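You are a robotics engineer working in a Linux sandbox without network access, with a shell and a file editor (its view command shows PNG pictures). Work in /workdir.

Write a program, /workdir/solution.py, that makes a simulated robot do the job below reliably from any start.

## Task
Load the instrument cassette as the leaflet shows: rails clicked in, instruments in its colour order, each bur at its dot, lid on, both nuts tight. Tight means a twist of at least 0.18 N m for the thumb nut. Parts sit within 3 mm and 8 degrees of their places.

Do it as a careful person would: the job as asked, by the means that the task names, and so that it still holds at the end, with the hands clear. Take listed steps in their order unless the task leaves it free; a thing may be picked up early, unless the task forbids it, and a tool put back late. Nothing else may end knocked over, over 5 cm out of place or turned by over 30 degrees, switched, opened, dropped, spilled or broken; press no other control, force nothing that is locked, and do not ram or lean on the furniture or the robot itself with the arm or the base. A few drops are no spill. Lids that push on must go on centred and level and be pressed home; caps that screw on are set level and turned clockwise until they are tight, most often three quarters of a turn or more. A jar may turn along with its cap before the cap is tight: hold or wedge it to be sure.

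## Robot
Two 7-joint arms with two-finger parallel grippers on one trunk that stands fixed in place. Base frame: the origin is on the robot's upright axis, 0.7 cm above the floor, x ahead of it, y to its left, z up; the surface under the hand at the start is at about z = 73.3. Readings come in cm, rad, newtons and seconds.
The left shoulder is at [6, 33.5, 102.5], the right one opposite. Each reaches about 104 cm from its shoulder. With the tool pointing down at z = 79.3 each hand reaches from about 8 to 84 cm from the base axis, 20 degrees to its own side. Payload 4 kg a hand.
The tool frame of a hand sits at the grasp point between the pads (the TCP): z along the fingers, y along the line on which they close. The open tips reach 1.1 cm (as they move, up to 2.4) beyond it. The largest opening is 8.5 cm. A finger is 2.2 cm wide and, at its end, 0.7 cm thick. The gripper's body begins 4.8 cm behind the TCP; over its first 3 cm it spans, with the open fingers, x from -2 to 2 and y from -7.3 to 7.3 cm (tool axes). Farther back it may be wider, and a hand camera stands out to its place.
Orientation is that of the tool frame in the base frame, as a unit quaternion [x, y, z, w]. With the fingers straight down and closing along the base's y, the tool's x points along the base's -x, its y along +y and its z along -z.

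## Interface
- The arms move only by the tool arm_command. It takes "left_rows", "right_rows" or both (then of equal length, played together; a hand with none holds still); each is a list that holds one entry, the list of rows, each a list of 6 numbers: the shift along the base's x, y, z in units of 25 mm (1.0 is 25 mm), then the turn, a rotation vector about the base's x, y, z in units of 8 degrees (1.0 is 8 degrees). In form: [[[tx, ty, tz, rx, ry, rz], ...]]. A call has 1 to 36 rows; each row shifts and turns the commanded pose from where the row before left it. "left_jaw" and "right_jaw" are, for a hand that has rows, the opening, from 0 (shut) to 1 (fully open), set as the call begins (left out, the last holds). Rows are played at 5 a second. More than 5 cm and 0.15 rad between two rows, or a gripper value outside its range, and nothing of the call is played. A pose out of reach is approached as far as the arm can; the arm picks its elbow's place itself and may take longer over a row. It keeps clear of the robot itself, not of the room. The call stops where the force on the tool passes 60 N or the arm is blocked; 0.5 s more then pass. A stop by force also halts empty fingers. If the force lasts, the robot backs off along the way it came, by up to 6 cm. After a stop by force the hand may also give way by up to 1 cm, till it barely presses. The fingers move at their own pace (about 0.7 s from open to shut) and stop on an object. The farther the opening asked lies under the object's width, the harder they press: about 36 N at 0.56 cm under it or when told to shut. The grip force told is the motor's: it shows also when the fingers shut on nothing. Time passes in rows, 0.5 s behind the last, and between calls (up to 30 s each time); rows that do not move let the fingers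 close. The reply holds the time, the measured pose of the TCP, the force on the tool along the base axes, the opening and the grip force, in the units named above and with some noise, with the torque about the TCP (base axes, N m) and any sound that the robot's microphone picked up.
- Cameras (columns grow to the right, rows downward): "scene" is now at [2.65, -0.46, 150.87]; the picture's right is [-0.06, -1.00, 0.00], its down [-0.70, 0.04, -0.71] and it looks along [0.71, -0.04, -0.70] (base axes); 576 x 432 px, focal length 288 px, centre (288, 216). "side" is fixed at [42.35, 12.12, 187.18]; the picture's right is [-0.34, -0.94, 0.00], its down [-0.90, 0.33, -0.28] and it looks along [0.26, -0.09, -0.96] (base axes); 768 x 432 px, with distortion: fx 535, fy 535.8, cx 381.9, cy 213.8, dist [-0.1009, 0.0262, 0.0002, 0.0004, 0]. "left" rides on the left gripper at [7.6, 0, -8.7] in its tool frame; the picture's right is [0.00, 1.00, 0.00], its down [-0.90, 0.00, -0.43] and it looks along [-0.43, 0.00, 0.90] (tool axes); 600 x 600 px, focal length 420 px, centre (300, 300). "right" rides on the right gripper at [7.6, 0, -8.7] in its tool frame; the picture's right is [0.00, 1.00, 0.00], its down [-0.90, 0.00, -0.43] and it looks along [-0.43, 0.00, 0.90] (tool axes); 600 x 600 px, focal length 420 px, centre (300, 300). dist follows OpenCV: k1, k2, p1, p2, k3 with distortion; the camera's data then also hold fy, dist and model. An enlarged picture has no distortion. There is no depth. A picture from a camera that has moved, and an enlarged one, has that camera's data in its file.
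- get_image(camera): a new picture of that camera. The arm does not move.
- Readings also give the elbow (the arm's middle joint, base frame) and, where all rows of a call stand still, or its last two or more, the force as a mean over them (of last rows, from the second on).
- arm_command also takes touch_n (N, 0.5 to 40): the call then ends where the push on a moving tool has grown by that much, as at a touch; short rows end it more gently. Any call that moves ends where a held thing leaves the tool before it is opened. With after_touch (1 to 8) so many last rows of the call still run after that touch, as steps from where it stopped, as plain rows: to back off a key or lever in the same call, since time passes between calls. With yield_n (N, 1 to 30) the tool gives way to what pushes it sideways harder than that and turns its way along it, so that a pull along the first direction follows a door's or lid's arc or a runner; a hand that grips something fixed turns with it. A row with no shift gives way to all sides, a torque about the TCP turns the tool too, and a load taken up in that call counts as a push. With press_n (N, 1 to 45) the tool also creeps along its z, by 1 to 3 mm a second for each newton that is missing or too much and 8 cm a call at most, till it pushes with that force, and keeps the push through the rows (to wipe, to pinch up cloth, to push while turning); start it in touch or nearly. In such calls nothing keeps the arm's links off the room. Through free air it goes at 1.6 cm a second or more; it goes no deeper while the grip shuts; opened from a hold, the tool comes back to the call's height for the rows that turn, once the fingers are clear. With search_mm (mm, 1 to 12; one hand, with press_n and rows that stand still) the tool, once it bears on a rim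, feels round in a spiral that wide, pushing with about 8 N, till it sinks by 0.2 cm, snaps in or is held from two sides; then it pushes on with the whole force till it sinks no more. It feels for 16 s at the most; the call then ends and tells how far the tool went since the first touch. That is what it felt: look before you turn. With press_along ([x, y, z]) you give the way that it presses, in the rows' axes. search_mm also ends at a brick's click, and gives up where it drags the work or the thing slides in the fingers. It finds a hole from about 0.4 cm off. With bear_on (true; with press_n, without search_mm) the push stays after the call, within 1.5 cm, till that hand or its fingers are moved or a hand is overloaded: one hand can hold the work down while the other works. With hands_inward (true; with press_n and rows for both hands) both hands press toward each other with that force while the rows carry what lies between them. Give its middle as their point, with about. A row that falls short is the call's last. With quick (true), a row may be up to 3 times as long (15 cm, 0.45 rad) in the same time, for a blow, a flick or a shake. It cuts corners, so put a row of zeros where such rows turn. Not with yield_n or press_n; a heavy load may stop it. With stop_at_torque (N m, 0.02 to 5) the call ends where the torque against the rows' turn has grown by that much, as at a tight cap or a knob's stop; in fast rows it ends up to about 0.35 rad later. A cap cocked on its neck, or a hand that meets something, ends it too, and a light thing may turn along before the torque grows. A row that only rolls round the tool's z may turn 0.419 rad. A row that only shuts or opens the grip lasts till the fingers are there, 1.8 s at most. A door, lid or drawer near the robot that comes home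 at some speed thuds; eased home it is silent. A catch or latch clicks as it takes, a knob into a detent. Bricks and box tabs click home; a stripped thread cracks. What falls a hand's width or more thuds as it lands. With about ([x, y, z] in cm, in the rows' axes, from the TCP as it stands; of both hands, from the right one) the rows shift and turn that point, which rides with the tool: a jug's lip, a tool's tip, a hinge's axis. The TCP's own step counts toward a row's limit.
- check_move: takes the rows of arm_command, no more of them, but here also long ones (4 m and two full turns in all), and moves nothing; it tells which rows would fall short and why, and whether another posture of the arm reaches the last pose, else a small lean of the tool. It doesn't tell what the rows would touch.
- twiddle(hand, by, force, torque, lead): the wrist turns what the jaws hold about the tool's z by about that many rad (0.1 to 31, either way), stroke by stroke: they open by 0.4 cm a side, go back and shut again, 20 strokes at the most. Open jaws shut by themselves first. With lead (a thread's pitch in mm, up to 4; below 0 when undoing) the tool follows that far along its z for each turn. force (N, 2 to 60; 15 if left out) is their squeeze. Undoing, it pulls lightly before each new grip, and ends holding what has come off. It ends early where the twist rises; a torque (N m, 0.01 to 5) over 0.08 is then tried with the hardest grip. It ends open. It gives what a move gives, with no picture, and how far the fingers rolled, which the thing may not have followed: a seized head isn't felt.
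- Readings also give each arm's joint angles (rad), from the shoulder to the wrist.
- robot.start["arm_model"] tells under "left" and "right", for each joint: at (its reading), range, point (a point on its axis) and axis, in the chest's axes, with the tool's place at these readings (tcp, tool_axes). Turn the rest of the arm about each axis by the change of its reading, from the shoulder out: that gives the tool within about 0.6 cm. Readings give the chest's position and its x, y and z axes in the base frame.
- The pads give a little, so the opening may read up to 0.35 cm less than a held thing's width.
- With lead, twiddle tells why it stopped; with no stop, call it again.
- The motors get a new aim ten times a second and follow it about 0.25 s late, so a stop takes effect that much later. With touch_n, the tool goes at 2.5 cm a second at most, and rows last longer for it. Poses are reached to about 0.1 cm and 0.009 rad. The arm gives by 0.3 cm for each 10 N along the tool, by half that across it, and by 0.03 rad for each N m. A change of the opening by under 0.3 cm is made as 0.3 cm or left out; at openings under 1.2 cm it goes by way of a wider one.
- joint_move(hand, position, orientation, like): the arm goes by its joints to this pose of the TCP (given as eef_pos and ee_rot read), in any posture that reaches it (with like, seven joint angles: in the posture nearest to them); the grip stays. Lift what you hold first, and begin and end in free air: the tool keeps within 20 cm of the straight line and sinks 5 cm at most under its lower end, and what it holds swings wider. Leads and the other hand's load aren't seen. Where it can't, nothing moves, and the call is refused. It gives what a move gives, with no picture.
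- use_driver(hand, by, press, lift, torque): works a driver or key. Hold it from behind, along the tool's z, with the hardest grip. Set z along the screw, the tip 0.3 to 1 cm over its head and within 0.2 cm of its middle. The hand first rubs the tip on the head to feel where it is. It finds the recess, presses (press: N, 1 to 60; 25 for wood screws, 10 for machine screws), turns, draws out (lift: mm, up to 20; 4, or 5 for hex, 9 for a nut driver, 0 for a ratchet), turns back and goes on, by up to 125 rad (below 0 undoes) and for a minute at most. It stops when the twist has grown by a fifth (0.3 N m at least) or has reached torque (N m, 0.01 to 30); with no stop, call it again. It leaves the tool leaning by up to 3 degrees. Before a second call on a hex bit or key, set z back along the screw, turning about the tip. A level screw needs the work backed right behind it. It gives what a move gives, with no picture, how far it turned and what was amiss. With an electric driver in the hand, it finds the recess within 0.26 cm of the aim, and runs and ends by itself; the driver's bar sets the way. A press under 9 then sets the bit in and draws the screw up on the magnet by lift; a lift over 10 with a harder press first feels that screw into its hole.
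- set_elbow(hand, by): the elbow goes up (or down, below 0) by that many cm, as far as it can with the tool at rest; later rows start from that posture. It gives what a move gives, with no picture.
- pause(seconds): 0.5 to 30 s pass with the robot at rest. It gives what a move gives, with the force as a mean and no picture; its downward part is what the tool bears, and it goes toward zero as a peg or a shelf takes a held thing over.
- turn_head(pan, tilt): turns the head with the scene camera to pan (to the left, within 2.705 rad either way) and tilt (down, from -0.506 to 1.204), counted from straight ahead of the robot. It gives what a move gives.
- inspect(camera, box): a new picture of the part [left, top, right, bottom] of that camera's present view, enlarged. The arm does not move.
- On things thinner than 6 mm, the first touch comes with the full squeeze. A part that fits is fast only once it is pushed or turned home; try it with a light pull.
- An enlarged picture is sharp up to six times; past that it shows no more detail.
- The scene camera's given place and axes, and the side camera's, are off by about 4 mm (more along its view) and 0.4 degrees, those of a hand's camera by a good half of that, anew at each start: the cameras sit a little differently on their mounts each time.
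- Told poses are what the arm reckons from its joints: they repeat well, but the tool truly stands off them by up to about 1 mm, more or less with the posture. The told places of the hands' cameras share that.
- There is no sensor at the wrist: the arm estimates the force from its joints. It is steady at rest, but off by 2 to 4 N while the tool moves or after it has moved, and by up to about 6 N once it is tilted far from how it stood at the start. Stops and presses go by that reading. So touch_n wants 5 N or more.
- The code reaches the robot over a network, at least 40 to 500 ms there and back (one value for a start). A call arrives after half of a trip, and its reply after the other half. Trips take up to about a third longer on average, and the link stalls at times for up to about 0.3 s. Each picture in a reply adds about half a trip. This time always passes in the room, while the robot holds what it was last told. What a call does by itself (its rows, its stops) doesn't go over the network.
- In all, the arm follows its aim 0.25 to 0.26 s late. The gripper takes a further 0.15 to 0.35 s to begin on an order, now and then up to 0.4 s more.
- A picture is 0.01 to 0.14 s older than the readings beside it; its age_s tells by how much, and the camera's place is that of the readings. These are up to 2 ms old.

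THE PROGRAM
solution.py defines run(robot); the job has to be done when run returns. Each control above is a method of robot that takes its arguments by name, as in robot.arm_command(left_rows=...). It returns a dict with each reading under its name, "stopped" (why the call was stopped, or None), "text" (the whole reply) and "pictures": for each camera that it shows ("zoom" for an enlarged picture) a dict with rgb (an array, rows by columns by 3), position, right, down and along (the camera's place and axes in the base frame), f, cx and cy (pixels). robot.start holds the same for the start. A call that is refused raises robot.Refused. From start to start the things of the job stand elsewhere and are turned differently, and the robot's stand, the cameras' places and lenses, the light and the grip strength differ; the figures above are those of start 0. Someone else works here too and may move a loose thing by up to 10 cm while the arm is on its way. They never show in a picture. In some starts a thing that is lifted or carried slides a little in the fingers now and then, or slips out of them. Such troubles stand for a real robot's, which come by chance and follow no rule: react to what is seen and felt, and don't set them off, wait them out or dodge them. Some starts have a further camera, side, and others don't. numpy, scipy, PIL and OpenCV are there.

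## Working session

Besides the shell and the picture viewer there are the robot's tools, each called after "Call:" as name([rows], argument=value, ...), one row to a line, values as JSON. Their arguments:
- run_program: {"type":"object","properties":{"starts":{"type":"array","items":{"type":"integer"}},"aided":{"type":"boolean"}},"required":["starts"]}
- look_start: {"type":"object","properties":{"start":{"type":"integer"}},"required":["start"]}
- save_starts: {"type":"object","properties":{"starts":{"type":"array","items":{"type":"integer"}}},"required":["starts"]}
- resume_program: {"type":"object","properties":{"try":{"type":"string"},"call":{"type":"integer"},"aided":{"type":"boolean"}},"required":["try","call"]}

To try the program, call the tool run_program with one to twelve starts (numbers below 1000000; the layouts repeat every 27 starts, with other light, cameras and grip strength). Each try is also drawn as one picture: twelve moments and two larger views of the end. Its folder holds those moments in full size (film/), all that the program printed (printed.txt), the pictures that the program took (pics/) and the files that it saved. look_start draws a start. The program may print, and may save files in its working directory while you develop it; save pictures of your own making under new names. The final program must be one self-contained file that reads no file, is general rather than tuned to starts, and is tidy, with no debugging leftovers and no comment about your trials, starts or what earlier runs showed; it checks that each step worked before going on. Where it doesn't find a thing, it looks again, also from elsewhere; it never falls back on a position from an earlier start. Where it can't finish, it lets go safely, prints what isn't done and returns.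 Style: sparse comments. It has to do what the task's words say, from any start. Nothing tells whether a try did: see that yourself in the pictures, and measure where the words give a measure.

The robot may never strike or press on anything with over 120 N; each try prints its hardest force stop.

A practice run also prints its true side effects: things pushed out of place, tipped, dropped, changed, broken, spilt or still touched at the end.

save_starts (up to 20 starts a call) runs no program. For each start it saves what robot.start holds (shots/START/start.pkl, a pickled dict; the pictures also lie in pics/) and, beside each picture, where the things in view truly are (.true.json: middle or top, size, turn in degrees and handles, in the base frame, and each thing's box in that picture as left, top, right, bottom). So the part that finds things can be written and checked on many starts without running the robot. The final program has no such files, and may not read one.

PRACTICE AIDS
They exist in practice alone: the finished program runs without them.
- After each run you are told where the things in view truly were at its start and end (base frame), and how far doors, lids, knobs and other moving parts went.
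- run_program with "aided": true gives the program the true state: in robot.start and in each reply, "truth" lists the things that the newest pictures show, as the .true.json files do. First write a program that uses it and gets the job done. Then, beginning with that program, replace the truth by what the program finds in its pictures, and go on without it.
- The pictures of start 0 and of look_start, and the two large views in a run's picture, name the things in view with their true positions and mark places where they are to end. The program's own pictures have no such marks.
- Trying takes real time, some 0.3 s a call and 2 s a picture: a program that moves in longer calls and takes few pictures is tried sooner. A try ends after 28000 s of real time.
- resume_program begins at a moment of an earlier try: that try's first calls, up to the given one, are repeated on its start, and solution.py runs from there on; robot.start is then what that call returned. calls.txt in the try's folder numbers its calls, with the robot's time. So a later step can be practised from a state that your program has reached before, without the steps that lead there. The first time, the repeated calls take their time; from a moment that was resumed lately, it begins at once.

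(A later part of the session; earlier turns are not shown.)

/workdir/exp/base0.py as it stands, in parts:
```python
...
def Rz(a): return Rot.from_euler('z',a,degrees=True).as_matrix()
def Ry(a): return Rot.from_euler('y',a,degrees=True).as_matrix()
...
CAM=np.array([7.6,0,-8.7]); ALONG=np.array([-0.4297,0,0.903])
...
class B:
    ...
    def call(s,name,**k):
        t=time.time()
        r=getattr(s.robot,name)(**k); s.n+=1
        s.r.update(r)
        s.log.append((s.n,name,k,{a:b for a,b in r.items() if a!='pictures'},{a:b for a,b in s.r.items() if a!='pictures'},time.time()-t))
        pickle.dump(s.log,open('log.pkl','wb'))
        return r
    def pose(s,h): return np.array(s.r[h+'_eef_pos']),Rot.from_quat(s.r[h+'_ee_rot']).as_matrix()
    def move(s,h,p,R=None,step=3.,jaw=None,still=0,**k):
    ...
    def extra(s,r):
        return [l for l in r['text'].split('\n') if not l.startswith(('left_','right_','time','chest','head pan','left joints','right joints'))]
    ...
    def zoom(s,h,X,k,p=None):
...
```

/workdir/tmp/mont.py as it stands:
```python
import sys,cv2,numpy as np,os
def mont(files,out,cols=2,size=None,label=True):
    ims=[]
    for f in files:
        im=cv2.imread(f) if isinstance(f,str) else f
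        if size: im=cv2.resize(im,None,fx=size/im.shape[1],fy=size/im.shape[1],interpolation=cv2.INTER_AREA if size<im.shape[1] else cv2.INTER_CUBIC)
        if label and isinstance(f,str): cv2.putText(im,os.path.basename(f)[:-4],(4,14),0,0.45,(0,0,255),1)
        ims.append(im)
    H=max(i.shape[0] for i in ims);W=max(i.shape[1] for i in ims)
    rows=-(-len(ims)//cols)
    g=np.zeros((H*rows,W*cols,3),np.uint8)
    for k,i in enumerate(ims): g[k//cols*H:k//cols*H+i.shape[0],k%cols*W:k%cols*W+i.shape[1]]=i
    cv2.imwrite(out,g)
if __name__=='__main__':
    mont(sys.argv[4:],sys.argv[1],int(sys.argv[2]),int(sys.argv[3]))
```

View /workdir/tmp/m.png

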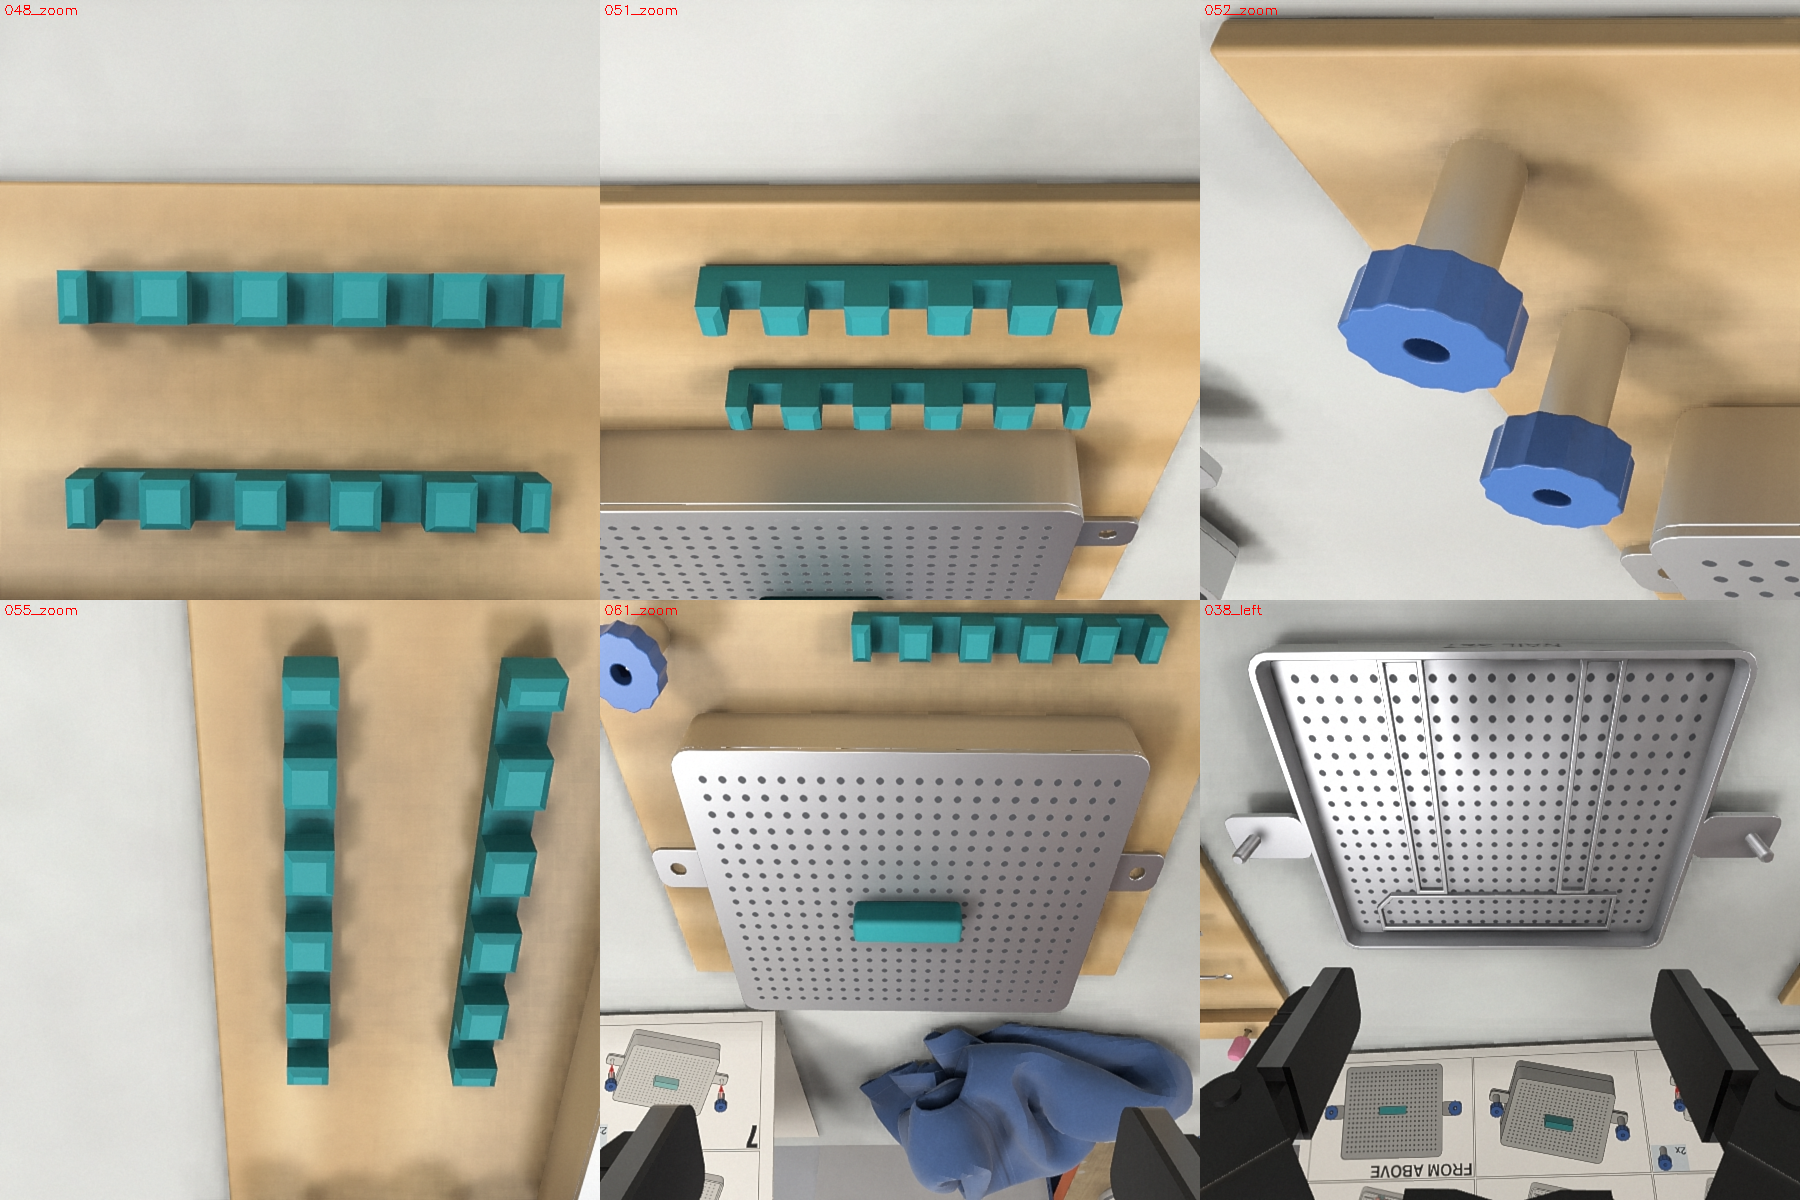

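```bash
cd /workdir; cat > tmp/kin0.py <<'E'
import pickle,numpy as np
from scipy.spatial.transform import Rotation as Rot
np.set_printoptions(precision=3,suppress=True,linewidth=150)
for s in (0,):
  d=pickle.load(open(f'shots/{s}/start.pkl','rb'))
  for h in('left','right'):
    m=d['arm_model'][h]
    R=np.eye(3);t=np.zeros(3)
    for i in range(7):
        a=np.array(m['axis'][i]);p=np.array(m['point'][i])
        print(h,i,R@a,R@p+t)
        Ri=Rot.from_rotvec(a*(0-m['at'][i])).as_matrix()
        t=t+R@(p-Ri@p);R=R@Ri
    print(R@m['tcp']+t, (R@np.array(m['tool_axes']).T).T)
for s in range(27):
  d=pickle.load(open(f'shots/{s}/start.pkl','rb'))
  print(s,d['left_joint angles'],d['right_joint angles'],d['head pan, tilt'],d['chest position'])
E
python3 tmp/kin0.py
```

```text
left 0 [ 0.  0. -1.] [  6.    33.   -12.84]
left 1 [-0.  1.  0.] [ 6.   33.54  0.  ]
left 2 [-0. -0.  1.] [ 5.999 34.176 21.042]
left 3 [ 0.  1. -0.] [ 6.004 33.539 42.075]
left 4 [0. 0. 1.] [ 6.002 32.907 62.915]
left 5 [ 0.  1. -0.] [ 6.006 32.882 73.505]
left 6 [ 0. -0.  1.] [ 6.003 32.868 90.245]
[  6.007  32.869 104.455] [[-1.  0.  0.]
 [-0. -1. -0.]
 [ 0. -0.  1.]]
right 0 [0. 0. 1.] [  6.   -33.   -12.84]
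right 1 [-0.  1.  0.] [  5.999 -33.542   0.   ]
right 2 [ 0. -0. -1.] [  6.002 -34.175  21.041]
right 3 [-0.  1. -0.] [  6.    -33.535  42.077]
right 4 [ 0. -0. -1.] [  5.993 -32.902  62.921]
right 5 [-0.  1. -0.] [  5.995 -32.889  73.51 ]
right 6 [-0. -0. -1.] [  5.993 -32.87   90.26 ]
[  5.998 -32.869 104.46 ] [[-1. -0.  0.]
 [ 0. -1.  0.]
 [ 0.  0.  1.]]
0 [0.017, 0.347, -0.649, 1.44, 0.209, 1.426, 2.471] [0.524, 0.716, 1.133, 1.431, -0.648, 1.398, -2.522] [-0.056, 0.777] [-0.01, 0.0, 102.46]
1 [-0.227, 0.468, -0.77, 1.415, 0.323, 1.388, 2.594] [-0.468, 0.525, -1.126, 1.417, 0.469, 1.491, 2.503] [0.124, 0.892] [0.0, -0.01, 102.48]
2 [0.173, 0.426, -0.56, 1.44, 0.229, 1.34, 2.398] [-0.548, 0.55, -1.241, 1.424, 0.518, 1.527, 2.475] [0.017, 0.897] [0.02, 0.01, 102.47]
3 [0.347, 0.389, -0.332, 1.286, 0.124, 1.485, 2.475] [-0.806, 0.522, -1.41, 1.504, 0.511, 1.55, 2.548] [-0.101, 0.895] [-0.01, 0.02, 102.48]
4 [0.166, 0.595, -0.504, 1.237, 0.278, 1.377, 2.492] [-0.815, 0.569, -1.463, 1.543, 0.565, 1.536, 2.492] [-0.106, 0.881] [0.01, 0.02, 102.48]
5 [0.653, 0.295, -0.106, 1.571, 0.031, 1.278, 2.379] [-0.787, 0.648, -1.504, 1.592, 0.646, 1.515, 2.396] [-0.042, 0.918] [0.0, -0.01, 102.48]
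6 [-0.377, 0.557, -0.654, 1.471, 0.349, 1.232, 2.82] [0.049, 0.387, -0.66, 1.443, 0.234, 1.393, 2.423] [0.175, 0.831] [0.0, 0.01, 102.49]
7 [-0.068, 0.513, -0.668, 1.34, 0.314, 1.393, 2.548] [-0.349, 0.51, -0.892, 1.55, 0.408, 1.276, 2.541] [0.077, 0.845] [0.01, 0.01, 102.48]
8 [0.471, 0.375, -0.424, 1.529, 0.159, 1.272, 2.225] [0.627, 0.525, 1.175, 1.555, -0.489, 1.389, -2.553] [-0.063, 0.925] [-0.01, -0.02, 102.48]
9 [0.428, 0.665, -0.298, 0.84, 0.183, 1.658, 2.491] [0.827, 0.452, 1.393, 1.66, -0.45, 1.414, -2.52] [0.019, 0.904] [-0.03, -0.01, 102.48]
10 [0.047, 0.386, -0.675, 1.414, 0.239, 1.426, 2.421] [-0.468, 0.62, -1.178, 1.522, 0.578, 1.386, 2.389] [0.0, 0.859] [0.0, 0.02, 102.47]
11 [0.009, 0.572, -0.639, 1.353, 0.34, 1.325, 2.491] [-0.665, 0.545, -1.297, 1.518, 0.524, 1.475, 2.496] [0.122, 0.89] [-0.0, -0.01, 102.46]
12 [0.38, 0.635, -0.333, 0.881, 0.195, 1.651, 2.506] [-0.902, 0.569, -1.524, 1.573, 0.567, 1.545, 2.512] [-0.105, 0.915] [-0.01, 0.02, 102.49]
13 [0.044, 0.595, -0.649, 1.297, 0.354, 1.365, 2.461] [-0.529, 0.634, -1.236, 1.559, 0.606, 1.382, 2.379] [0.017, 0.894] [-0.0, 0.01, 102.45]
14 [0.588, 0.293, -0.209, 1.468, 0.061, 1.386, 2.342] [0.646, 0.541, 1.203, 1.508, -0.508, 1.438, -2.567] [-0.141, 0.838] [-0.01, -0.01, 102.47]
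15 [-0.148, 0.489, -0.728, 1.356, 0.321, 1.417, 2.569] [0.634, 0.581, 1.131, 1.574, -0.538, 1.33, -2.578] [0.005, 0.843] [-0.0, -0.0, 102.48]
16 [-0.033, 0.253, -0.576, 1.463, 0.138, 1.468, 2.599] [-0.693, 0.504, -1.307, 1.452, 0.485, 1.55, 2.55] [0.01, 0.972] [0.02, 0.0, 102.46]
17 [0.25, 0.374, -0.424, 1.361, 0.152, 1.438, 2.475] [-0.45, 0.75, -1.1, 1.391, 0.665, 1.396, 2.494] [0.005, 0.794] [0.01, -0.01, 102.46]
18 [-0.59, 0.513, -1.22, 1.45, 0.48, 1.508, 2.525] [-0.325, 0.548, -1.03, 1.351, 0.464, 1.494, 2.47] [0.166, 1.016] [0.0, -0.01, 102.48]
19 [0.11, 0.607, -0.585, 1.272, 0.328, 1.356, 2.461] [-0.703, 0.506, -1.319, 1.457, 0.489, 1.55, 2.548] [-0.009, 0.84] [0.01, -0.0, 102.5]
20 [-0.286, 0.461, -0.805, 1.468, 0.333, 1.353, 2.604] [-0.356, 0.565, -1.056, 1.415, 0.492, 1.436, 2.445] [0.105, 0.901] [-0.0, 0.01, 102.48]
21 [0.389, 0.482, -0.333, 1.445, 0.161, 1.241, 2.402] [-0.689, 0.827, -1.398, 1.447, 0.813, 1.525, 2.468] [0.021, 0.89] [-0.01, 0.0, 102.47]
22 [-0.079, 0.332, -0.735, 1.468, 0.222, 1.429, 2.482] [-0.302, 0.553, -1.009, 1.356, 0.464, 1.478, 2.463] [0.103, 0.911] [0.0, 0.0, 102.48]
23 [-0.138, 0.323, -0.777, 1.524, 0.232, 1.386, 2.489] [-0.557, 0.595, -1.29, 1.461, 0.571, 1.506, 2.421] [0.11, 0.806] [-0.0, -0.01, 102.47]
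24 [-0.063, 0.504, -0.668, 1.309, 0.307, 1.431, 2.557] [-0.258, 0.518, -0.817, 1.513, 0.387, 1.279, 2.536] [0.131, 0.866] [0.01, -0.01, 102.45]
25 [0.257, 0.342, -0.356, 1.433, 0.119, 1.388, 2.527] [-0.805, 0.504, -1.395, 1.494, 0.496, 1.553, 2.566] [-0.037, 0.86] [-0.01, 0.01, 102.49]
26 [0.41, 0.396, -0.237, 1.374, 0.093, 1.379, 2.498] [0.63, 0.564, 1.136, 1.569, -0.522, 1.346, -2.573] [0.002, 0.876] [0.01, -0.01, 102.49]
```

```bash
cd /workdir; cat > tmp/dv.py <<'E'
import sys,json,glob,pickle,os,numpy as np,cv2
from scipy.spatial.transform import Rotation as Rot
from scipy.spatial import cKDTree
from scipy.optimize import least_squares
sys.path.insert(0,'/workdir/tmp')
from mont import mont
np.set_printoptions(precision=3,suppress=True,linewidth=170)
def load(f):
    f=f[:-4] if f.endswith('.png') else f
    p=json.load(open(f+'.json'))
    for k in('position','right','down','along'): p[k]=np.array(p[k])
    p['rgb']=cv2.imread(f+'.png')[:,:,::-1].copy(); p['file']=f
    return p
def Tm(R=np.eye(3),t=(0,0,0)):
    T=np.eye(4);T[:3,:3]=R;T[:3,3]=t;return T
def camT(p): return Tm(Rot.from_matrix(np.c_[p['right'],p['down'],p['along']]).as_matrix(),p['position'])
def K(p): return np.array([[p['f'],0,p['cx']-.5],[0,p['f'],p['cy']-.5],[0,0,1]])
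def v2T(v): return Tm(Rot.from_rotvec(v[3:]).as_matrix(),v[:3])
def T2v(T): return np.r_[T[:3,3],Rot.from_matrix(T[:3,:3]).as_rotvec(degrees=True)]
def prj(p,Tco,X):
    Y=np.asarray(X,float)@Tco[:3,:3].T+Tco[:3,3]; Y=Y@K(p).T; return Y[...,:2]/Y[...,2:]
def unprj(p,Tco,uv,z):
    Ti=np.linalg.inv(Tco); d=np.c_[uv,np.ones(len(uv))]@np.linalg.inv(K(p)).T@Ti[:3,:3].T
    return Ti[:3,3]+d*((z-Ti[2,3])/d[:,2:])
def dots(p,scale):
    g=np.log(p['rgb'].astype(np.float32).mean(2)+8); g=cv2.GaussianBlur(g,(0,0),max(.6,scale*.02))
    k=int(scale*.5)|1
    bh=cv2.morphologyEx(g,cv2.MORPH_BLACKHAT,cv2.getStructuringElement(cv2.MORPH_ELLIPSE,(k,k)))
    mx=cv2.dilate(bh,np.ones((k,k),np.uint8))
    m=(bh>.5*mx)&(bh>.12)
    n,lab,st,c=cv2.connectedComponentsWithStats(m.astype(np.uint8))
    a=st[:,4]/scale**2
    ok=(a>.015)&(a<.15)&(st[:,4]>.6*st[:,2]*st[:,3])&(np.maximum(st[:,2],st[:,3])<2*np.minimum(st[:,2],st[:,3]))
    return c[ok]
E
cat > tmp/g1.py <<'E'
from dv import *
W=Tm(Rot.from_euler('z',-9,degrees=True).as_matrix(),[67,2.4,73.3])
ims=[]
for f in ['038_left','025_right']:
    p=load('runs/005_start0/pics/'+f); T=np.linalg.inv(camT(p))@W
    c=dots(p,p['f']/T[2,3]); X=unprj(p,T,c,0.3)
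    H=K(p)@np.c_[T[:3,0],T[:3,1],T[:3,3]+.3*T[:3,2]]@np.array([[0,-1/30,10],[-1/30,0,15],[0,0,1]])
    im=cv2.warpPerspective(p['rgb'],H,(900,600),flags=cv2.WARP_INVERSE_MAP|cv2.INTER_CUBIC)[:,:,::-1].copy()
    for x in X: cv2.circle(im,(int((15-x[1])*30+.5),int((10-x[0])*30+.5)),2,(0,0,255),-1)
    ims.append(im)
    X=X[(abs(X[:,0])<7.5)&(abs(X[:,1])<9)]
    for ax in(0,1):
        ps=np.arange(.7,.9,.001); z=np.exp(2j*np.pi*X[:,ax,None]/ps).mean(0); i=abs(z).argmax(); print(ax,ps[i],abs(z[i]),np.angle(z[i])/2/np.pi*ps[i],X[:,ax].min(),X[:,ax].max())
mont(ims,'tmp/m.png',2)
E
python3 tmp/g1.py
```

```text
0 0.8150000000000001 0.9911250588972893 -0.2677360911408104 -6.816358547658452 7.3501768580524764
1 0.8160000000000001 0.9745872386299745 -0.16603611356308615 -8.339246234356917 8.857145849648962
0 0.804 0.9554981347155581 -0.26500321727540327 -7.470095845761068 7.129279594068393
1 0.803 0.9519557871844754 0.2400333124249772 -8.629275190499342 8.280164718256875
```

View /workdir/tmp/m.png

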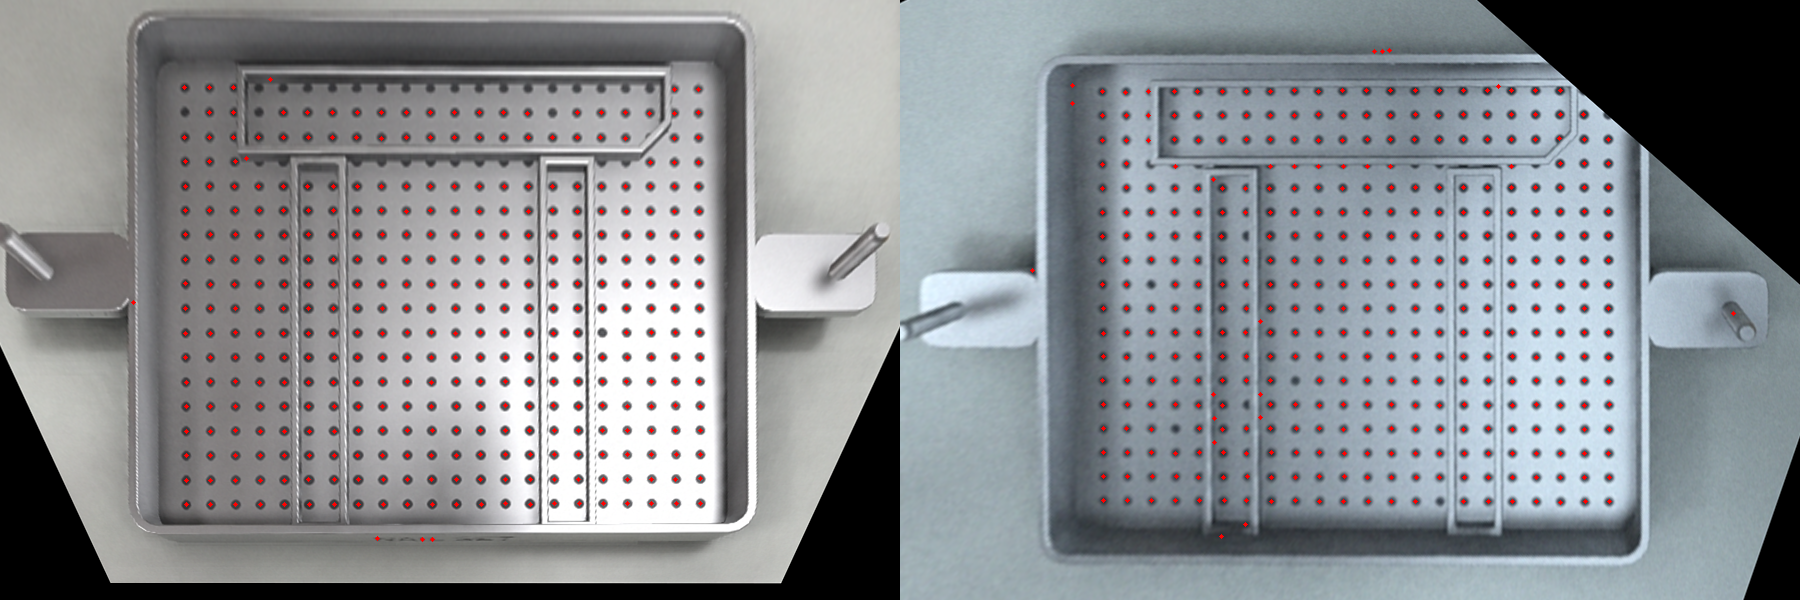

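```bash
cd /workdir; cat > exp/base1.py <<'E'
OUT=np.diag([1.,-1,-1])
SH={'left':np.array([6,33,102.46]),'right':np.array([6,-33,102.46])}
SG={'left':np.array([-1,1,1,1,1,1,1]),'right':np.array([1,1,-1,1,-1,1,-1])}
def ik(h,p,R):
    L1,L2,L3=42.08,31.43,30.95
    v=np.asarray(p)-L3*R[:,2]-SH[h]; d=np.linalg.norm(v); u=v/d
    if d>73.4: return None
    a4=np.arccos((d*d-L1*L1-L2*L2)/(2*L1*L2)); al=np.arccos((d*d+L1*L1-L2*L2)/(2*d*L1))
    up=np.array([0,0,1])-u[2]*u; up/=np.linalg.norm(up); sd=np.cross(u,up); best=None
    for ps in np.radians(np.arange(-60,61,10)):
        e=u*np.cos(al)+np.sin(al)*(np.cos(ps)*up+np.sin(ps)*sd); f=(v-L1*e)/L2
        for s2 in(1,-1):
            a1=np.arctan2(s2*e[1],s2*e[0]); a2=s2*np.arccos(e[2])
            A=Rot.from_euler('ZY',[a1,a2]).as_matrix(); g=A.T@f; a3=np.arctan2(g[1],g[0])
            W=(A@Rot.from_euler('ZY',[a3,a4]).as_matrix()).T@R@Rz(180)
            for s6 in(1,-1):
                q=np.array([a1,a2,a3,a4,np.arctan2(s6*W[1,2],s6*W[0,2]),s6*np.arccos(W[2,2]),np.arctan2(s6*W[2,1],-s6*W[2,0])])
                c=ps**2+.3*q[2]**2+.3*q[4]**2+50*max(0,abs(q[5])-1.85)**2+50*max(0,abs(q[6])-2.7)**2
                if best is None or c<best[0]: best=(c,q*SG[h])
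    return best[1]
def jm(b,h,p,R):
    q=ik(h,p,R)
    if q is None: print('unreachable',h,p); return False
    t0=b.r['time'];t=time.time()
    try: r=b.call('joint_move',hand=h,position=list(map(float,p)),orientation=list(map(float,Rot.from_matrix(R).as_quat())),like=list(map(float,q)))
    except b.robot.Refused as e:
        print('refused',e); return False
    p1,R1=b.pose(h)
    print(b.n,'jm',h,np.round(p,1),'err',np.round(p1-p,2),np.round(Rot.from_matrix(R1@R.T).as_rotvec(degrees=True),2),'q',np.round(q,2),np.round(r[h+'_joint angles']-q,2),round(r['time']-t0,1),round(time.time()-t,1),b.extra(r))
    return True
def vpose(X,R,dist): return np.asarray(X)-R@(CAM+dist*np.array([-0.26,0,0.966]))
E
cat exp/base0.py exp/base1.py - > solution.py <<'E'
def run(robot):
    b=B(robot)
    c=np.array(b.T['instrument cassette'][0]['centre'])-[0,0,1.5]
    t=time.time();print(robot.check_move(left_rows=[[[0,0,0,0,0,10],[20,0,0,0,0,0]]]),time.time()-t)
    t=time.time();print(robot.check_move(left_rows=[[[0,0,0,0,0,10],[0,4,0,0,0,0]]])['text'],time.time()-t)
    jm(b,'left',[45,40,100],Rz(-20)@OUT)
    jm(b,'right',[45,-40,100],Rz(20)@OUT)
    for h,s in(('right',1),('left',-1)):
        for box in([50,330,200,480],[400,330,550,480],[0,300,300,600],[300,300,600,600]): b.call('inspect',camera=h,box=box)
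        for yaw,pitch,az,lean,dist in [(0,0,0,0,32),(0,0,0,0,24),(0,-10,0,0,22),(0,0,90,30,22),(90,0,90,20,22),(-90,0,90,15,24),(140,0,40,15,22),(-130,0,0,0,22),(0,0,-60,20,22),(30,0,30,50,24)]:
            R=Rz(s*az)@Ry(-lean)@Rz(-s*az)@Rz(s*yaw)@Ry(pitch)@OUT
            if jm(b,h,vpose(c,R,dist),R):
                b.call('get_image',camera=h)
                if yaw==0 and lean==0:
                    p,R1=b.pose(h); b.move(h,p,R1); b.move(h,vpose(c,R,dist),R);b.move(h,vpose(c,R,dist),R); b.call('get_image',camera=h)
        jm(b,h,[45,-40*s,100],Rz(20*s)@OUT)
        for jaw in (3,1.5,0):
            b.move(h,b.pose(h)[0],jaw=jaw); b.call('inspect',camera=h,box=[200,320,400,520])
    jm(b,'right',[50,-8,86],Rz(90)@Ry(-60)@Rz(90)@OUT)
    R=Rz(-90)@Ry(-15)@OUT
    jm(b,'left',vpose([50,-12,88],R,27),R)
    for jaw in (0,1.2,2.5,4,8.5):
        b.move('right',b.pose('right')[0],jaw=jaw)
        b.zoom('left',[50,-11,88],2.2)
    b.call('get_image',camera='left')
    b.move('right',b.pose('right')[0],Rz(90)@Ry(-60)@Rz(45)@OUT,jaw=1.2)
    b.move('right',b.pose('right')[0],Rz(90)@Ry(-60)@Rz(135)@OUT,jaw=1.2)
    b.move('right',b.pose('right')[0],Rz(90)@Ry(-60)@Rz(180)@OUT,jaw=1.2)
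    b.call('get_image',camera='left')
    for jaw in (0,1.2,2.5,4,8.5):
        b.move('right',b.pose('right')[0],jaw=jaw)
        b.zoom('left',[50,-11,88],2.2)
    b.zoom('scene',[50,-15,90],4)
    print('.\n'*200)
E
```

```text
(no output)
```

Call:
run_program(starts=[2], aided=true)

```text
start 2: the program ran to its end; ended at 253 s after 117 calls; force stops 0; side effects: none; picture: runs/006_start2/film.png
truly, at the start (base frame, cm): instrument cassette middle [53.9, 2.6, 75.4], turned -88.0 degrees; tapered bur middle [76.6, -21.2, 74.1], turned 19.0 degrees; diamond bur middle [71.5, -41.6, 74.9], turned 177.0 degrees; ceramic bur middle [70.1, -34.7, 74.7], turned 44.0 degrees; coarse sanding bur middle [71.1, -27.5, 75.0], turned 180.0 degrees; fine sanding bur middle [73.4, -20.4, 76.1], turned -90.0 degrees; polishing bur middle [75.9, -31.8, 74.9], turned -150.0 degrees; bur block middle [61.3, -44.7, 75.1], turned 38.0 degrees; blunt probe middle [59.3, -27.5, 75.6], turned -90.0 degrees; small curette middle [67.3, -27.4, 75.6], turned -90.0 degrees; groove file middle [51.3, -27.5, 75.6], turned -90.0 degrees; edge lifter middle [63.3, -27.4, 75.6], turned -90.0 degrees; packing spatula middle [55.3, -27.5, 75.6], turned -90.0 degrees; cassette lid middle [67.0, 33.5, 76.9], turned -90.0 degrees; silicone rail middle [46.6, 38.6, 74.8], turned -179.0 degrees; silicone rail middle [55.8, 36.9, 75.3], turned 0.0 degrees
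truly, at the end (base frame, cm): instrument cassette middle [53.9, 2.6, 75.4], turned -87.0 degrees; tapered bur middle [76.6, -21.2, 74.1], turned 19.0 degrees; diamond bur middle [71.5, -41.6, 74.9], turned 177.0 degrees; ceramic bur middle [70.1, -34.7, 74.7], turned 44.0 degrees; coarse sanding bur middle [71.1, -27.5, 75.0], turned 180.0 degrees; fine sanding bur middle [73.4, -20.4, 76.1], turned -90.0 degrees; polishing bur middle [75.9, -31.8, 74.9], turned -150.0 degrees; bur block middle [61.3, -44.7, 75.1], turned 38.0 degrees; blunt probe middle [59.3, -27.5, 75.6], turned -90.0 degrees; small curette middle [67.3, -27.4, 75.6], turned -90.0 degrees; groove file middle [51.3, -27.5, 75.6], turned -90.0 degrees; edge lifter middle [63.3, -27.4, 75.6], turned -90.0 degrees; packing spatula middle [55.3, -27.5, 75.6], turned -90.0 degrees; cassette lid middle [67.0, 33.5, 76.9], turned -90.0 degrees; silicone rail middle [46.6, 38.6, 74.8], turned -179.0 degrees; silicone rail middle [55.8, 36.9, 75.3], turned 0.0 degrees
.23 -0.04 -0.15] q [-0.18  0.26 -0.    1.71  0.    1.17  0.53] [-0.01 -0.   -0.02  0.    0.01 -0.   -0.  ] 6.6 6.9 []
81 left to [ 44.97  40.02 100.02] err [ 0.02 -0.02  0.01] [0.02 0.11 0.  ] F [1.0, 2.0, -0.1] w 3.01 0.0 None []
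83 left to [ 44.99  40.   100.03] err [0. 0. 0.] [0. 0. 0.] F [1.0, 1.8, -0.1] w 1.49 0.0 None []
85 left to [ 44.99  40.   100.03] err [0.01 0.   0.  ] [0. 0. 0.] F [0.9, 1.8, 0.0] w 0.0 25.4 None []
87 jm right [50 -8 86] err [ 0.   -0.01 -0.02] [-0.1   0.06 -0.1 ] q [-0.2   0.86 -0.23  1.89 -1.21  0.96 -2.09] [ 0.    0.    0.01 -0.   -0.    0.    0.  ] 9.3 11.3 []
88 jm left [ 50.   -6.9 104.6] err [-0.03 -0.03 -0.03] [-0.03 -0.06  0.17] q [ 0.63  0.58 -0.    1.09 -0.22  1.32  0.98] [ 0. -0.  0.  0. -0. -0. -0.] 3.2 4.4 []
89 right to [50.   -8.01 85.96] err [0.   0.01 0.01] [0. 0. 0.] F [-1.4, -2.5, 0.9] w 0.0 22.5 None []
91 right to [50.   -8.   85.97] err [0. 0. 0.] [0. 0. 0.] F [-1.4, -2.1, 1.0] w 1.21 0.0 None []
93 right to [50.   -8.   85.97] err [0. 0. 0.] [0. 0. 0.] F [-1.4, -2.4, 1.2] w 2.48 0.1 None []
95 right to [50.   -8.   85.97] err [0. 0. 0.] [0. 0. 0.] F [-1.5, -2.3, 1.1] w 4.0 0.0 None []
97 right to [50.   -8.   85.97] err [0. 0. 0.] [0. 0. 0.] F [-1.3, -2.3, 1.1] w 8.53 0.1 None []
100 right to [50.   -8.   85.97] err [0.   0.01 0.04] [ 0.01 -0.05  0.01] F [-2.1, -2.8, 0.8] w 1.21 0.0 None []
101 right to [50.   -7.99 86.01] err [ 0.02 -0.04 -0.06] [ 0.26 -0.04  0.11] F [-1.0, -1.5, 0.5] w 1.21 0.1 None []
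102 right to [50.02 -8.03 85.95] err [0.02 0.01 0.09] [0.02 0.07 0.04] F [-1.1, -2.5, 0.2] w 1.21 0.1 None []
104 right to [50.04 -8.02 86.04] err [-0.01  0.01 -0.02] [-0.04 -0.32 -0.09] F [-1.4, -3.3, 0.8] w 0.0 23.3 None []
106 right to [50.03 -8.01 86.02] err [0. 0. 0.] [0. 0. 0.] F [-1.6, -3.2, 0.6] w 1.21 0.0 None []
108 right to [50.03 -8.01 86.02] err [0. 0. 0.] [0. 0. 0.] F [-1.5, -3.2, 0.5] w 2.48 0.0 None []
110 right to [50.03 -8.01 86.02] err [0. 0. 0.] [0. 0. 0.] F [-1.7, -3.3, 0.8] w 4.0 0.0 None []
112 right to [50.03 -8.01 86.02] err [0. 0. 0.] [0. 0. 0.] F [-1.5, -3.3, 0.8] w 8.53 0.1 None []
.
.
.
.
.
.
.
.
.
.
.
.
.
.
.
.
.
.
.
.
.
.
.
.
.
.
.
.
.
.
.
.
.
.
.
.
.
.
.
.
.
.
.
.
.
.
.
.
.
.
.
.
.
.
.
.
.
.
.
.
.
.
.
.
.
.
.
.
.
.
.
.
.
.
.
.
.
.
.
.
.
.
.
.
.
.
.
.
.
.
.
.
.
.
.
.
.
.
.
.
.
.
.
.
.
.
.
.
.
.
.
.
.
.
.
.
.
.
.
.
.
.
.
.
.
.
.
.
.
.
.
.
.
.
.
.
.
.
.
.
.
.
.
.
.
.
.
.
.
.
.
.
.
.
.
.
.
.
.
.
.
.
.
.
.
.
.
.
.
.
.
.
.
.
.
.
.
.
.
.
.
.
.
.
.
.
.
.
.
.
.
.
.
.
.
.
.
.
.
.
```

```bash
cd /workdir; grep -v '^\.$' runs/006_start2/printed.txt | cut -c1-700;  ls runs/006_start2/pics | grep -v json | tr '\n' ' '
```

```text
{'stopped': None, 'text': 'left hand would fall short: row 2 (row 2: joint 4 at its end (1 is at the shoulder); short by 26.9 cm and 0.0 rad; no clear posture reaches the last pose from here)', 'left hand would fall short': 'row 2 (row 2: joint 4 at its end (1 is at the shoulder); short by 26.9 cm and 0.0 rad; no clear posture reaches the last pose from here)', 'truth': [{'name': 'instrument cassette', 'centre': [53.9, 2.6, 75.4], 'size': [26.6, 16.0, 3.6], 'yaw': -88.0, 'tilt': 0, 'foot_top_z': [73.6, 77.2]}, {'name': 'tapered bur', 'centre': [76.6, -21.2, 74.1], 'size': [1.0, 1.0, 3.5], 'yaw': 19.0, 'tilt': 93, 'foot_top_z':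 [73.3, 74.9]}, {'name': 'diamond bur', 'centre': [71.5, -41.6, 74
every row is in reach 0.4600489139556885
1 jm left [ 45  40 100] err [0.   0.   0.03] [ 0.    0.   -0.04] q [-0.18  0.26 -0.    1.71  0.    1.17  0.53] [ 0.02 -0.    0.03  0.   -0.01 -0.    0.01] 7.1 8.0 []
2 jm right [ 45 -40 100] err [ 0.   -0.03 -0.04] [-0.02  0.11  0.04] q [-0.18  0.26 -0.    1.71  0.    1.17  0.53] [-0.03  0.   -0.03 -0.    0.01  0.   -0.01] 6.7 6.9 []
7 jm right [54.6  2.6 96.1] err [-0.05  0.04  0.01] [-0.11  0.    0.11] q [ 0.63  0.77  0.    0.98 -0.    1.39 -0.63] [ 0.   -0.    0.   -0.   -0.    0.    0.01] 6.8 4.8 []
9 right to [54.57  2.64 96.12] err [ 0.01 -0.04  0.04] [ 0.11  0.   -0.  ] F [1.7, -1.7, 1.6] w 8.53 0.1 None []
10 right to [54.62  2.6  96.11] err [ 0.08 -0.01 -0.1 ] [0.   0.   0.11] F [1.6, 0.0, 2.2] w 8.53 0.1 None []
11 right to [54.62  2.6  96.11] err [-0.04  0.01  0.07] [ 0.    0.   -0.46] F [1.5, -0.3, 1.3] w 8.53 0.1 None []
13 jm right [52.5  2.6 88.4] err [-0.07  0.06 -0.02] [-0.11  0.11  0.11] q [ 0.65  0.79 -0.    1.2   0.    1.15 -0.65] [ 0.  0.  0. -0. -0.  0.  0.] 2.4 2.0 []
15 right to [52.47  2.66 88.36] err [ 0.02 -0.02  0.02] [0. 0. 0.] F [0.8, -0.5, 2.9] w 8.53 0.1 None []
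16 right to [52.54  2.6  88.38] err [ 0.07 -0.05 -0.  ] [-0.11  0.11  0.11] F [0.4, -0.4, 2.1] w 8.53 0.0 None []
17 right to [52.54  2.6  88.38] err [-0.06  0.    0.09] [ 0.23 -0.23 -0.23] F [0.1, -0.5, 2.9] w 8.53 0.1 None []
19 jm right [49.9  2.6 85.9] err [0.01 0.01 0.03] [0.23 0.02 0.02] q [ 0.75  0.69 -0.    1.5   0.16  0.82 -0.85] [ 0.   -0.    0.01  0.   -0.01 -0.    0.01] 2.6 2.2 []
21 right to [49.88  2.61 85.96] err [ 0.02  0.   -0.02] [ 0.01  0.11 -0.11] F [0.1, 1.0, 2.6] w 8.53 0.0 None []
22 right to [49.87  2.6  85.93] err [0.02 0.03 0.02] [-0.23  0.02 -0.02] F [-0.4, 0.6, 2.7] w 8.53 0.1 None []
23 right to [49.87  2.6  85.93] err [-0.1   0.01 -0.02] [-0.23  0.13 -0.02] F [0.0, 0.0, 2.8] w 8.53 0.1 None []
25 jm right [52.  -3.7 84.8] err [ 0.02  0.03 -0.04] [-0.2   0.28 -0.16] q [ 0.12  0.71 -0.27  1.71 -0.56  0.65  0.12] [-0.    0.01 -0.01 -0.01  0.02  0.   -0.01] 4.5 4.2 []
27 jm right [53.9 -3.5 85.1] err [-0.01 -0.01  0.03] [-0.04 -0.11  0.15] q [ 0.38  0.71  0.    1.56 -0.46  0.79  1.51] [-0.02 -0.   -0.03  0.    0.02 -0.01 -0.01] 5.7 4.9 []
29 jm right [53.9  0.2 88.2] err [-0.04 -0.02  0.05] [-0.05 -0.02  0.16] q [ 0.48  0.71  0.    1.41 -0.29  0.92 -1.89] [ 0.01 -0.    0.02  0.   -0.01  0.    0.01] 11.4 10.2 []
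31 jm right [52.8 -0.7 86.1] err [ 0.04 -0.01 -0.03] [-0.17  0.22  0.02] q [ 0.59  0.64  0.    1.64 -0.05  0.61  1.89] [ 0.01  0.    0.02 -0.01 -0.02  0.01  0.02] 12.5 12.2 []
33 jm right [55.1  4.  86.5] err [-0.02 -0.    0.02] [ 0.05 -0.1   0.16] q [ 0.84  0.91  0.43  1.08 -0.36  1.22 -2.7 ] [ 0.   -0.01  0.    0.01  0.   -0.    0.01] 14.9 14.1 []
35 jm right [49.9  6.3 85.4] err [ 0.04  0.   -0.01] [ 0.05 -0.13  0.02] q [ 0.9   0.92  0.    1.09  0.34  1.28 -1.02] [ 0.01  0.    0.02  0.   -0.01 -0.01  0.01] 6.5 5.9 []
37 jm right [43.5 -3.4 82.2] err [ 0.05 -0.01 -0.01] [-0.15 -0.04  0.24] q [ 0.81  0.75  0.    2.52 -0.26 -1.   -0.04] [-0.   -0.    0.   -0.    0.01 -0.    0.  ] 8.3 8.0 []
39 jm right [ 45 -40 100] err [-0.06  0.    0.  ] [0.32 0.17 0.04] q [-0.18  0.26 -0.    1.71  0.    1.17  0.53] [ 0.02  0.    0.04  0.   -0.01  0.    0.02] 7.9 7.3 []
40 right to [ 44.94 -40.   100.  ] err [ 0.02  0.02 -0.02] [0. 0. 0.] F [0.6, -0.8, 1.4] w 3.04 0.1 None []
42 right to [ 44.96 -39.98  99.98] err [0. 0. 0.] [0. 0. 0.] F [0.7, -0.7, 1.3] w 1.52 0.0 None []
44 right to [ 44.96 -39.98  99.98] err [0. 0. 0.] [0. 0. 0.] F [0.8, -0.8, 1.3] w 0.0 21.8 None []
50 jm left [54.6  2.6 96.1] err [-0.02 -0.09 -0.02] [ 0.11  0.11 -0.23] q [ 0.56  0.69 -0.    1.13  0.    1.32 -0.56] [ 0.01  0.    0.01 -0.01 -0.01  0.    0.01] 7.3 4.8 []
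52 left to [54.6   2.51 96.09] err [0.02 0.05 0.01] [0. 0. 0.] F [0.4, 1.2, 1.6] w 8.53 0.0 None []
53 left to [54.62  2.6  96.11] err [ 0.    0.07 -0.03] [0.11 0.11 0.34] F [0.3, 1.0, 1.5] w 8.53 0.2 None []
54 left to [54.62  2.6  96.11] err [ 0.06 -0.06  0.11] [-0.23 -0.34 -0.11] F [-0.3, 1.1, 0.7] w 8.53 0.1 None []
56 jm left [52.5  2.6 88.4] err [-0.07  0.01 -0.05] [-0.11  0.   -0.11] q [ 0.58  0.72 -0.    1.34  0.    1.08 -0.58] [ 0.   -0.    0.01  0.   -0.01 -0.    0.01] 2.4 2.1 []
58 left to [52.47  2.61 88.33] err [0.04 0.   0.04] [0. 0. 0.] F [-0.3, 0.6, -0.4] w 8.53 0.1 None []
59 left to [52.54  2.6  88.38] err [-0.03  0.01 -0.01] [-0.11  0.   -0.11] F [-0.4, 0.7, -0.2] w 8.53 0.1 None []
60 left to [52.54  2.6  88.38] err [ 0.1  -0.06  0.04] [ 0.23 -0.11  0.34] F [-0.1, 0.6, 0.0] w 8.53 0.1 None []
62 jm left [49.9  2.6 85.9] err [ 0.   -0.02 -0.02] [-0.25  0.13  0.21] q [ 0.67  0.63  0.    1.63  0.16  0.75 -0.78] [ 0.01 -0.    0.02 -0.   -0.02 -0.    0.02] 2.7 2.6 []
64 left to [49.87  2.58 85.91] err [0.   0.01 0.  ] [-0.    0.11 -0.  ] F [0.0, -0.1, 0.7] w 8.53 0.1 None []
65 left to [49.87  2.6  85.93] err [ 0.   -0.01 -0.02] [ 0.37 -0.33 -0.31] F [-0.5, 0.2, 0.2] w 8.53 0.1 None []
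66 left to [49.87  2.6  85.93] err [-0.01 -0.04 -0.  ] [-0.25  0.13  0.21] F [0.4, 1.1, -0.4] w 8.53 0.0 None []
68 jm left [52.   8.9 84.8] err [-0.03 -0.03 -0.  ] [-0.13  0.08 -0.14] q [ 0.01  0.69 -0.27  1.75 -0.56  0.68  0.22] [-0.    0.01 -0.   -0.01  0.    0.    0.  ] 4.6 5.2 []
70 jm left [53.9  8.7 85.1] err [ 0.   -0.01 -0.  ] [-0.28 -0.05  0.17] q [ 0.28  0.68 -0.    1.62 -0.48  0.8   1.62] [ 0.   -0.    0.01  0.   -0.02 -0.    0.02] 5.9 6.8 []
72 jm left [53.9  5.  88.2] err [0.   0.03 0.03] [-0.03  0.1   0.15] q [ 0.39  0.66 -0.    1.5  -0.31  0.9  -1.78] [ 0.   -0.    0.01  0.   -0.01  0.    0.01] 11.5 12.9 []
74 jm left [52.8  5.9 86.1] err [-0.    0.02 -0.03] [-0.03  0.12 -0.15] q [ 0.49  0.59  0.    1.74 -0.1   0.56  2.03] [-0.01  0.   -0.01 -0.    0.01  0.   -0.  ] 12.6 14.0 []
76 jm left [55.1  1.2 86.5] err [ 0.01  0.01 -0.02] [ 0.06 -0.15 -0.05] q [ 0.69  0.82  0.23  1.23 -0.19  1.12 -2.72] [ 0.01 -0.01  0.03  0.01 -0.02 -0.    0.02] 15.4 17.4 []
78 jm left [49.9 -1.1 85.4] err [-0.02  0.02  0.05] [-0.15 -0.   -0.13] q [ 0.84  0.83  0.    1.29  0.36  1.16 -1.01] [-0.01 -0.   -0.01  0.    0.01 -0.   -0.  ] 6.6 7.0 []
refused it found no way there; nothing moved
80 jm left [ 45  40 100] err [-0.03  0.02  0.02] [ 0.23 -0.04 -0.15] q [-0.18  0.26 -0.    1.71  0.    1.17  0.53] [-0.01 -0.   -0.02  0.    0.01 -0.   -0.  ] 6.6 6.9 []
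81 left to [ 44.97  40.02 100.02] err [ 0.02 -0.02  0.01] [0.02 0.11 0.  ] F [1.0, 2.0, -0.1] w 3.01 0.0 None []
83 left to [ 44.99  40.   100.03] err [0. 0. 0.] [0. 0. 0.] F [1.0, 1.8, -0.1] w 1.49 0.0 None []
85 left to [ 44.99  40.   100.03] err [0.01 0.   0.  ] [0. 0. 0.] F [0.9, 1.8, 0.0] w 0.0 25.4 None []
87 jm right [50 -8 86] err [ 0.   -0.01 -0.02] [-0.1   0.06 -0.1 ] q [-0.2   0.86 -0.23  1.89 -1.21  0.96 -2.09] [ 0.    0.    0.01 -0.   -0.    0.    0.  ] 9.3 11.3 []
88 jm left [ 50.   -6.9 104.6] err [-0.03 -0.03 -0.03] [-0.03 -0.06  0.17] q [ 0.63  0.58 -0.    1.09 -0.22  1.32  0.98] [ 0. -0.  0.  0. -0. -0. -0.] 3.2 4.4 []
89 right to [50.   -8.01 85.96] err [0.   0.01 0.01] [0. 0. 0.] F [-1.4, -2.5, 0.9] w 0.0 22.5 None []
91 right to [50.   -8.   85.97] err [0. 0. 0.] [0. 0. 0.] F [-1.4, -2.1, 1.0] w 1.21 0.0 None []
93 right to [50.   -8.   85.97] err [0. 0. 0.] [0. 0. 0.] F [-1.4, -2.4, 1.2] w 2.48 0.1 None []
95 right to [50.   -8.   85.97] err [0. 0. 0.] [0. 0. 0.] F [-1.5, -2.3, 1.1] w 4.0 0.0 None []
97 right to [50.   -8.   85.97] err [0. 0. 0.] [0. 0. 0.] F [-1.3, -2.3, 1.1] w 8.53 0.1 None []
100 right to [50.   -8.   85.97] err [0.   0.01 0.04] [ 0.01 -0.05  0.01] F [-2.1, -2.8, 0.8] w 1.21 0.0 None []
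101 right to [50.   -7.99 86.01] err [ 0.02 -0.04 -0.06] [ 0.26 -0.04  0.11] F [-1.0, -1.5, 0.5] w 1.21 0.1 None []
102 right to [50.02 -8.03 85.95] err [0.02 0.01 0.09] [0.02 0.07 0.04] F [-1.1, -2.5, 0.2] w 1.21 0.1 None []
104 right to [50.04 -8.02 86.04] err [-0.01  0.01 -0.02] [-0.04 -0.32 -0.09] F [-1.4, -3.3, 0.8] w 0.0 23.3 None []
106 right to [50.03 -8.01 86.02] err [0. 0. 0.] [0. 0. 0.] F [-1.6, -3.2, 0.6] w 1.21 0.0 None []
108 right to [50.03 -8.01 86.02] err [0. 0. 0.] [0. 0. 0.] F [-1.5, -3.2, 0.5] w 2.48 0.0 None []
110 right to [50.03 -8.01 86.02] err [0. 0. 0.] [0. 0. 0.] F [-1.7, -3.3, 0.8] w 4.0 0.0 None []
112 right to [50.03 -8.01 86.02] err [0. 0. 0.] [0. 0. 0.] F [-1.5, -3.3, 0.8] w 8.53 0.1 None []

000_left.png 000_right.png 000_scene.png 000_side.png 007_zoom.png 008_zoom.png 009_zoom.png 010_zoom.png 013_right.png 017_right.png 020_right.png 024_right.png 027_right.png 031_right.png 034_right.png 037_right.png 040_right.png 043_right.png 046_right.png 049_right.png 052_right.png 056_zoom.png 058_zoom.png 061_zoom.png 062_zoom.png 063_zoom.png 064_zoom.png 065_zoom.png 068_left.png 072_left.png 074_left.png 079_left.png 081_left.png 086_left.png 088_left.png 091_left.png 094_left.png 097_left.png 100_left.png 102_left.png 107_zoom.png 109_zoom.png 111_zoom.png 116_zoom.png 118_zoom.png 120_zoom.png 122_zoom.png 125_zoom.png 126_left.png 130_left.png 132_zoom.png 135_zoom.png 137_zoom.png 139_zoom.png 141_zoom.png 142_zoom.png 
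```

```bash
cd /workdir/runs/006_start2/pics; python3 /workdir/tmp/mont.py /workdir/tmp/m.png 4 480 118_zoom.png 135_zoom.png 126_left.png 130_left.png 142_zoom.png 009_zoom.png 058_zoom.png 141_zoom.png
```

```text
(no output)
```

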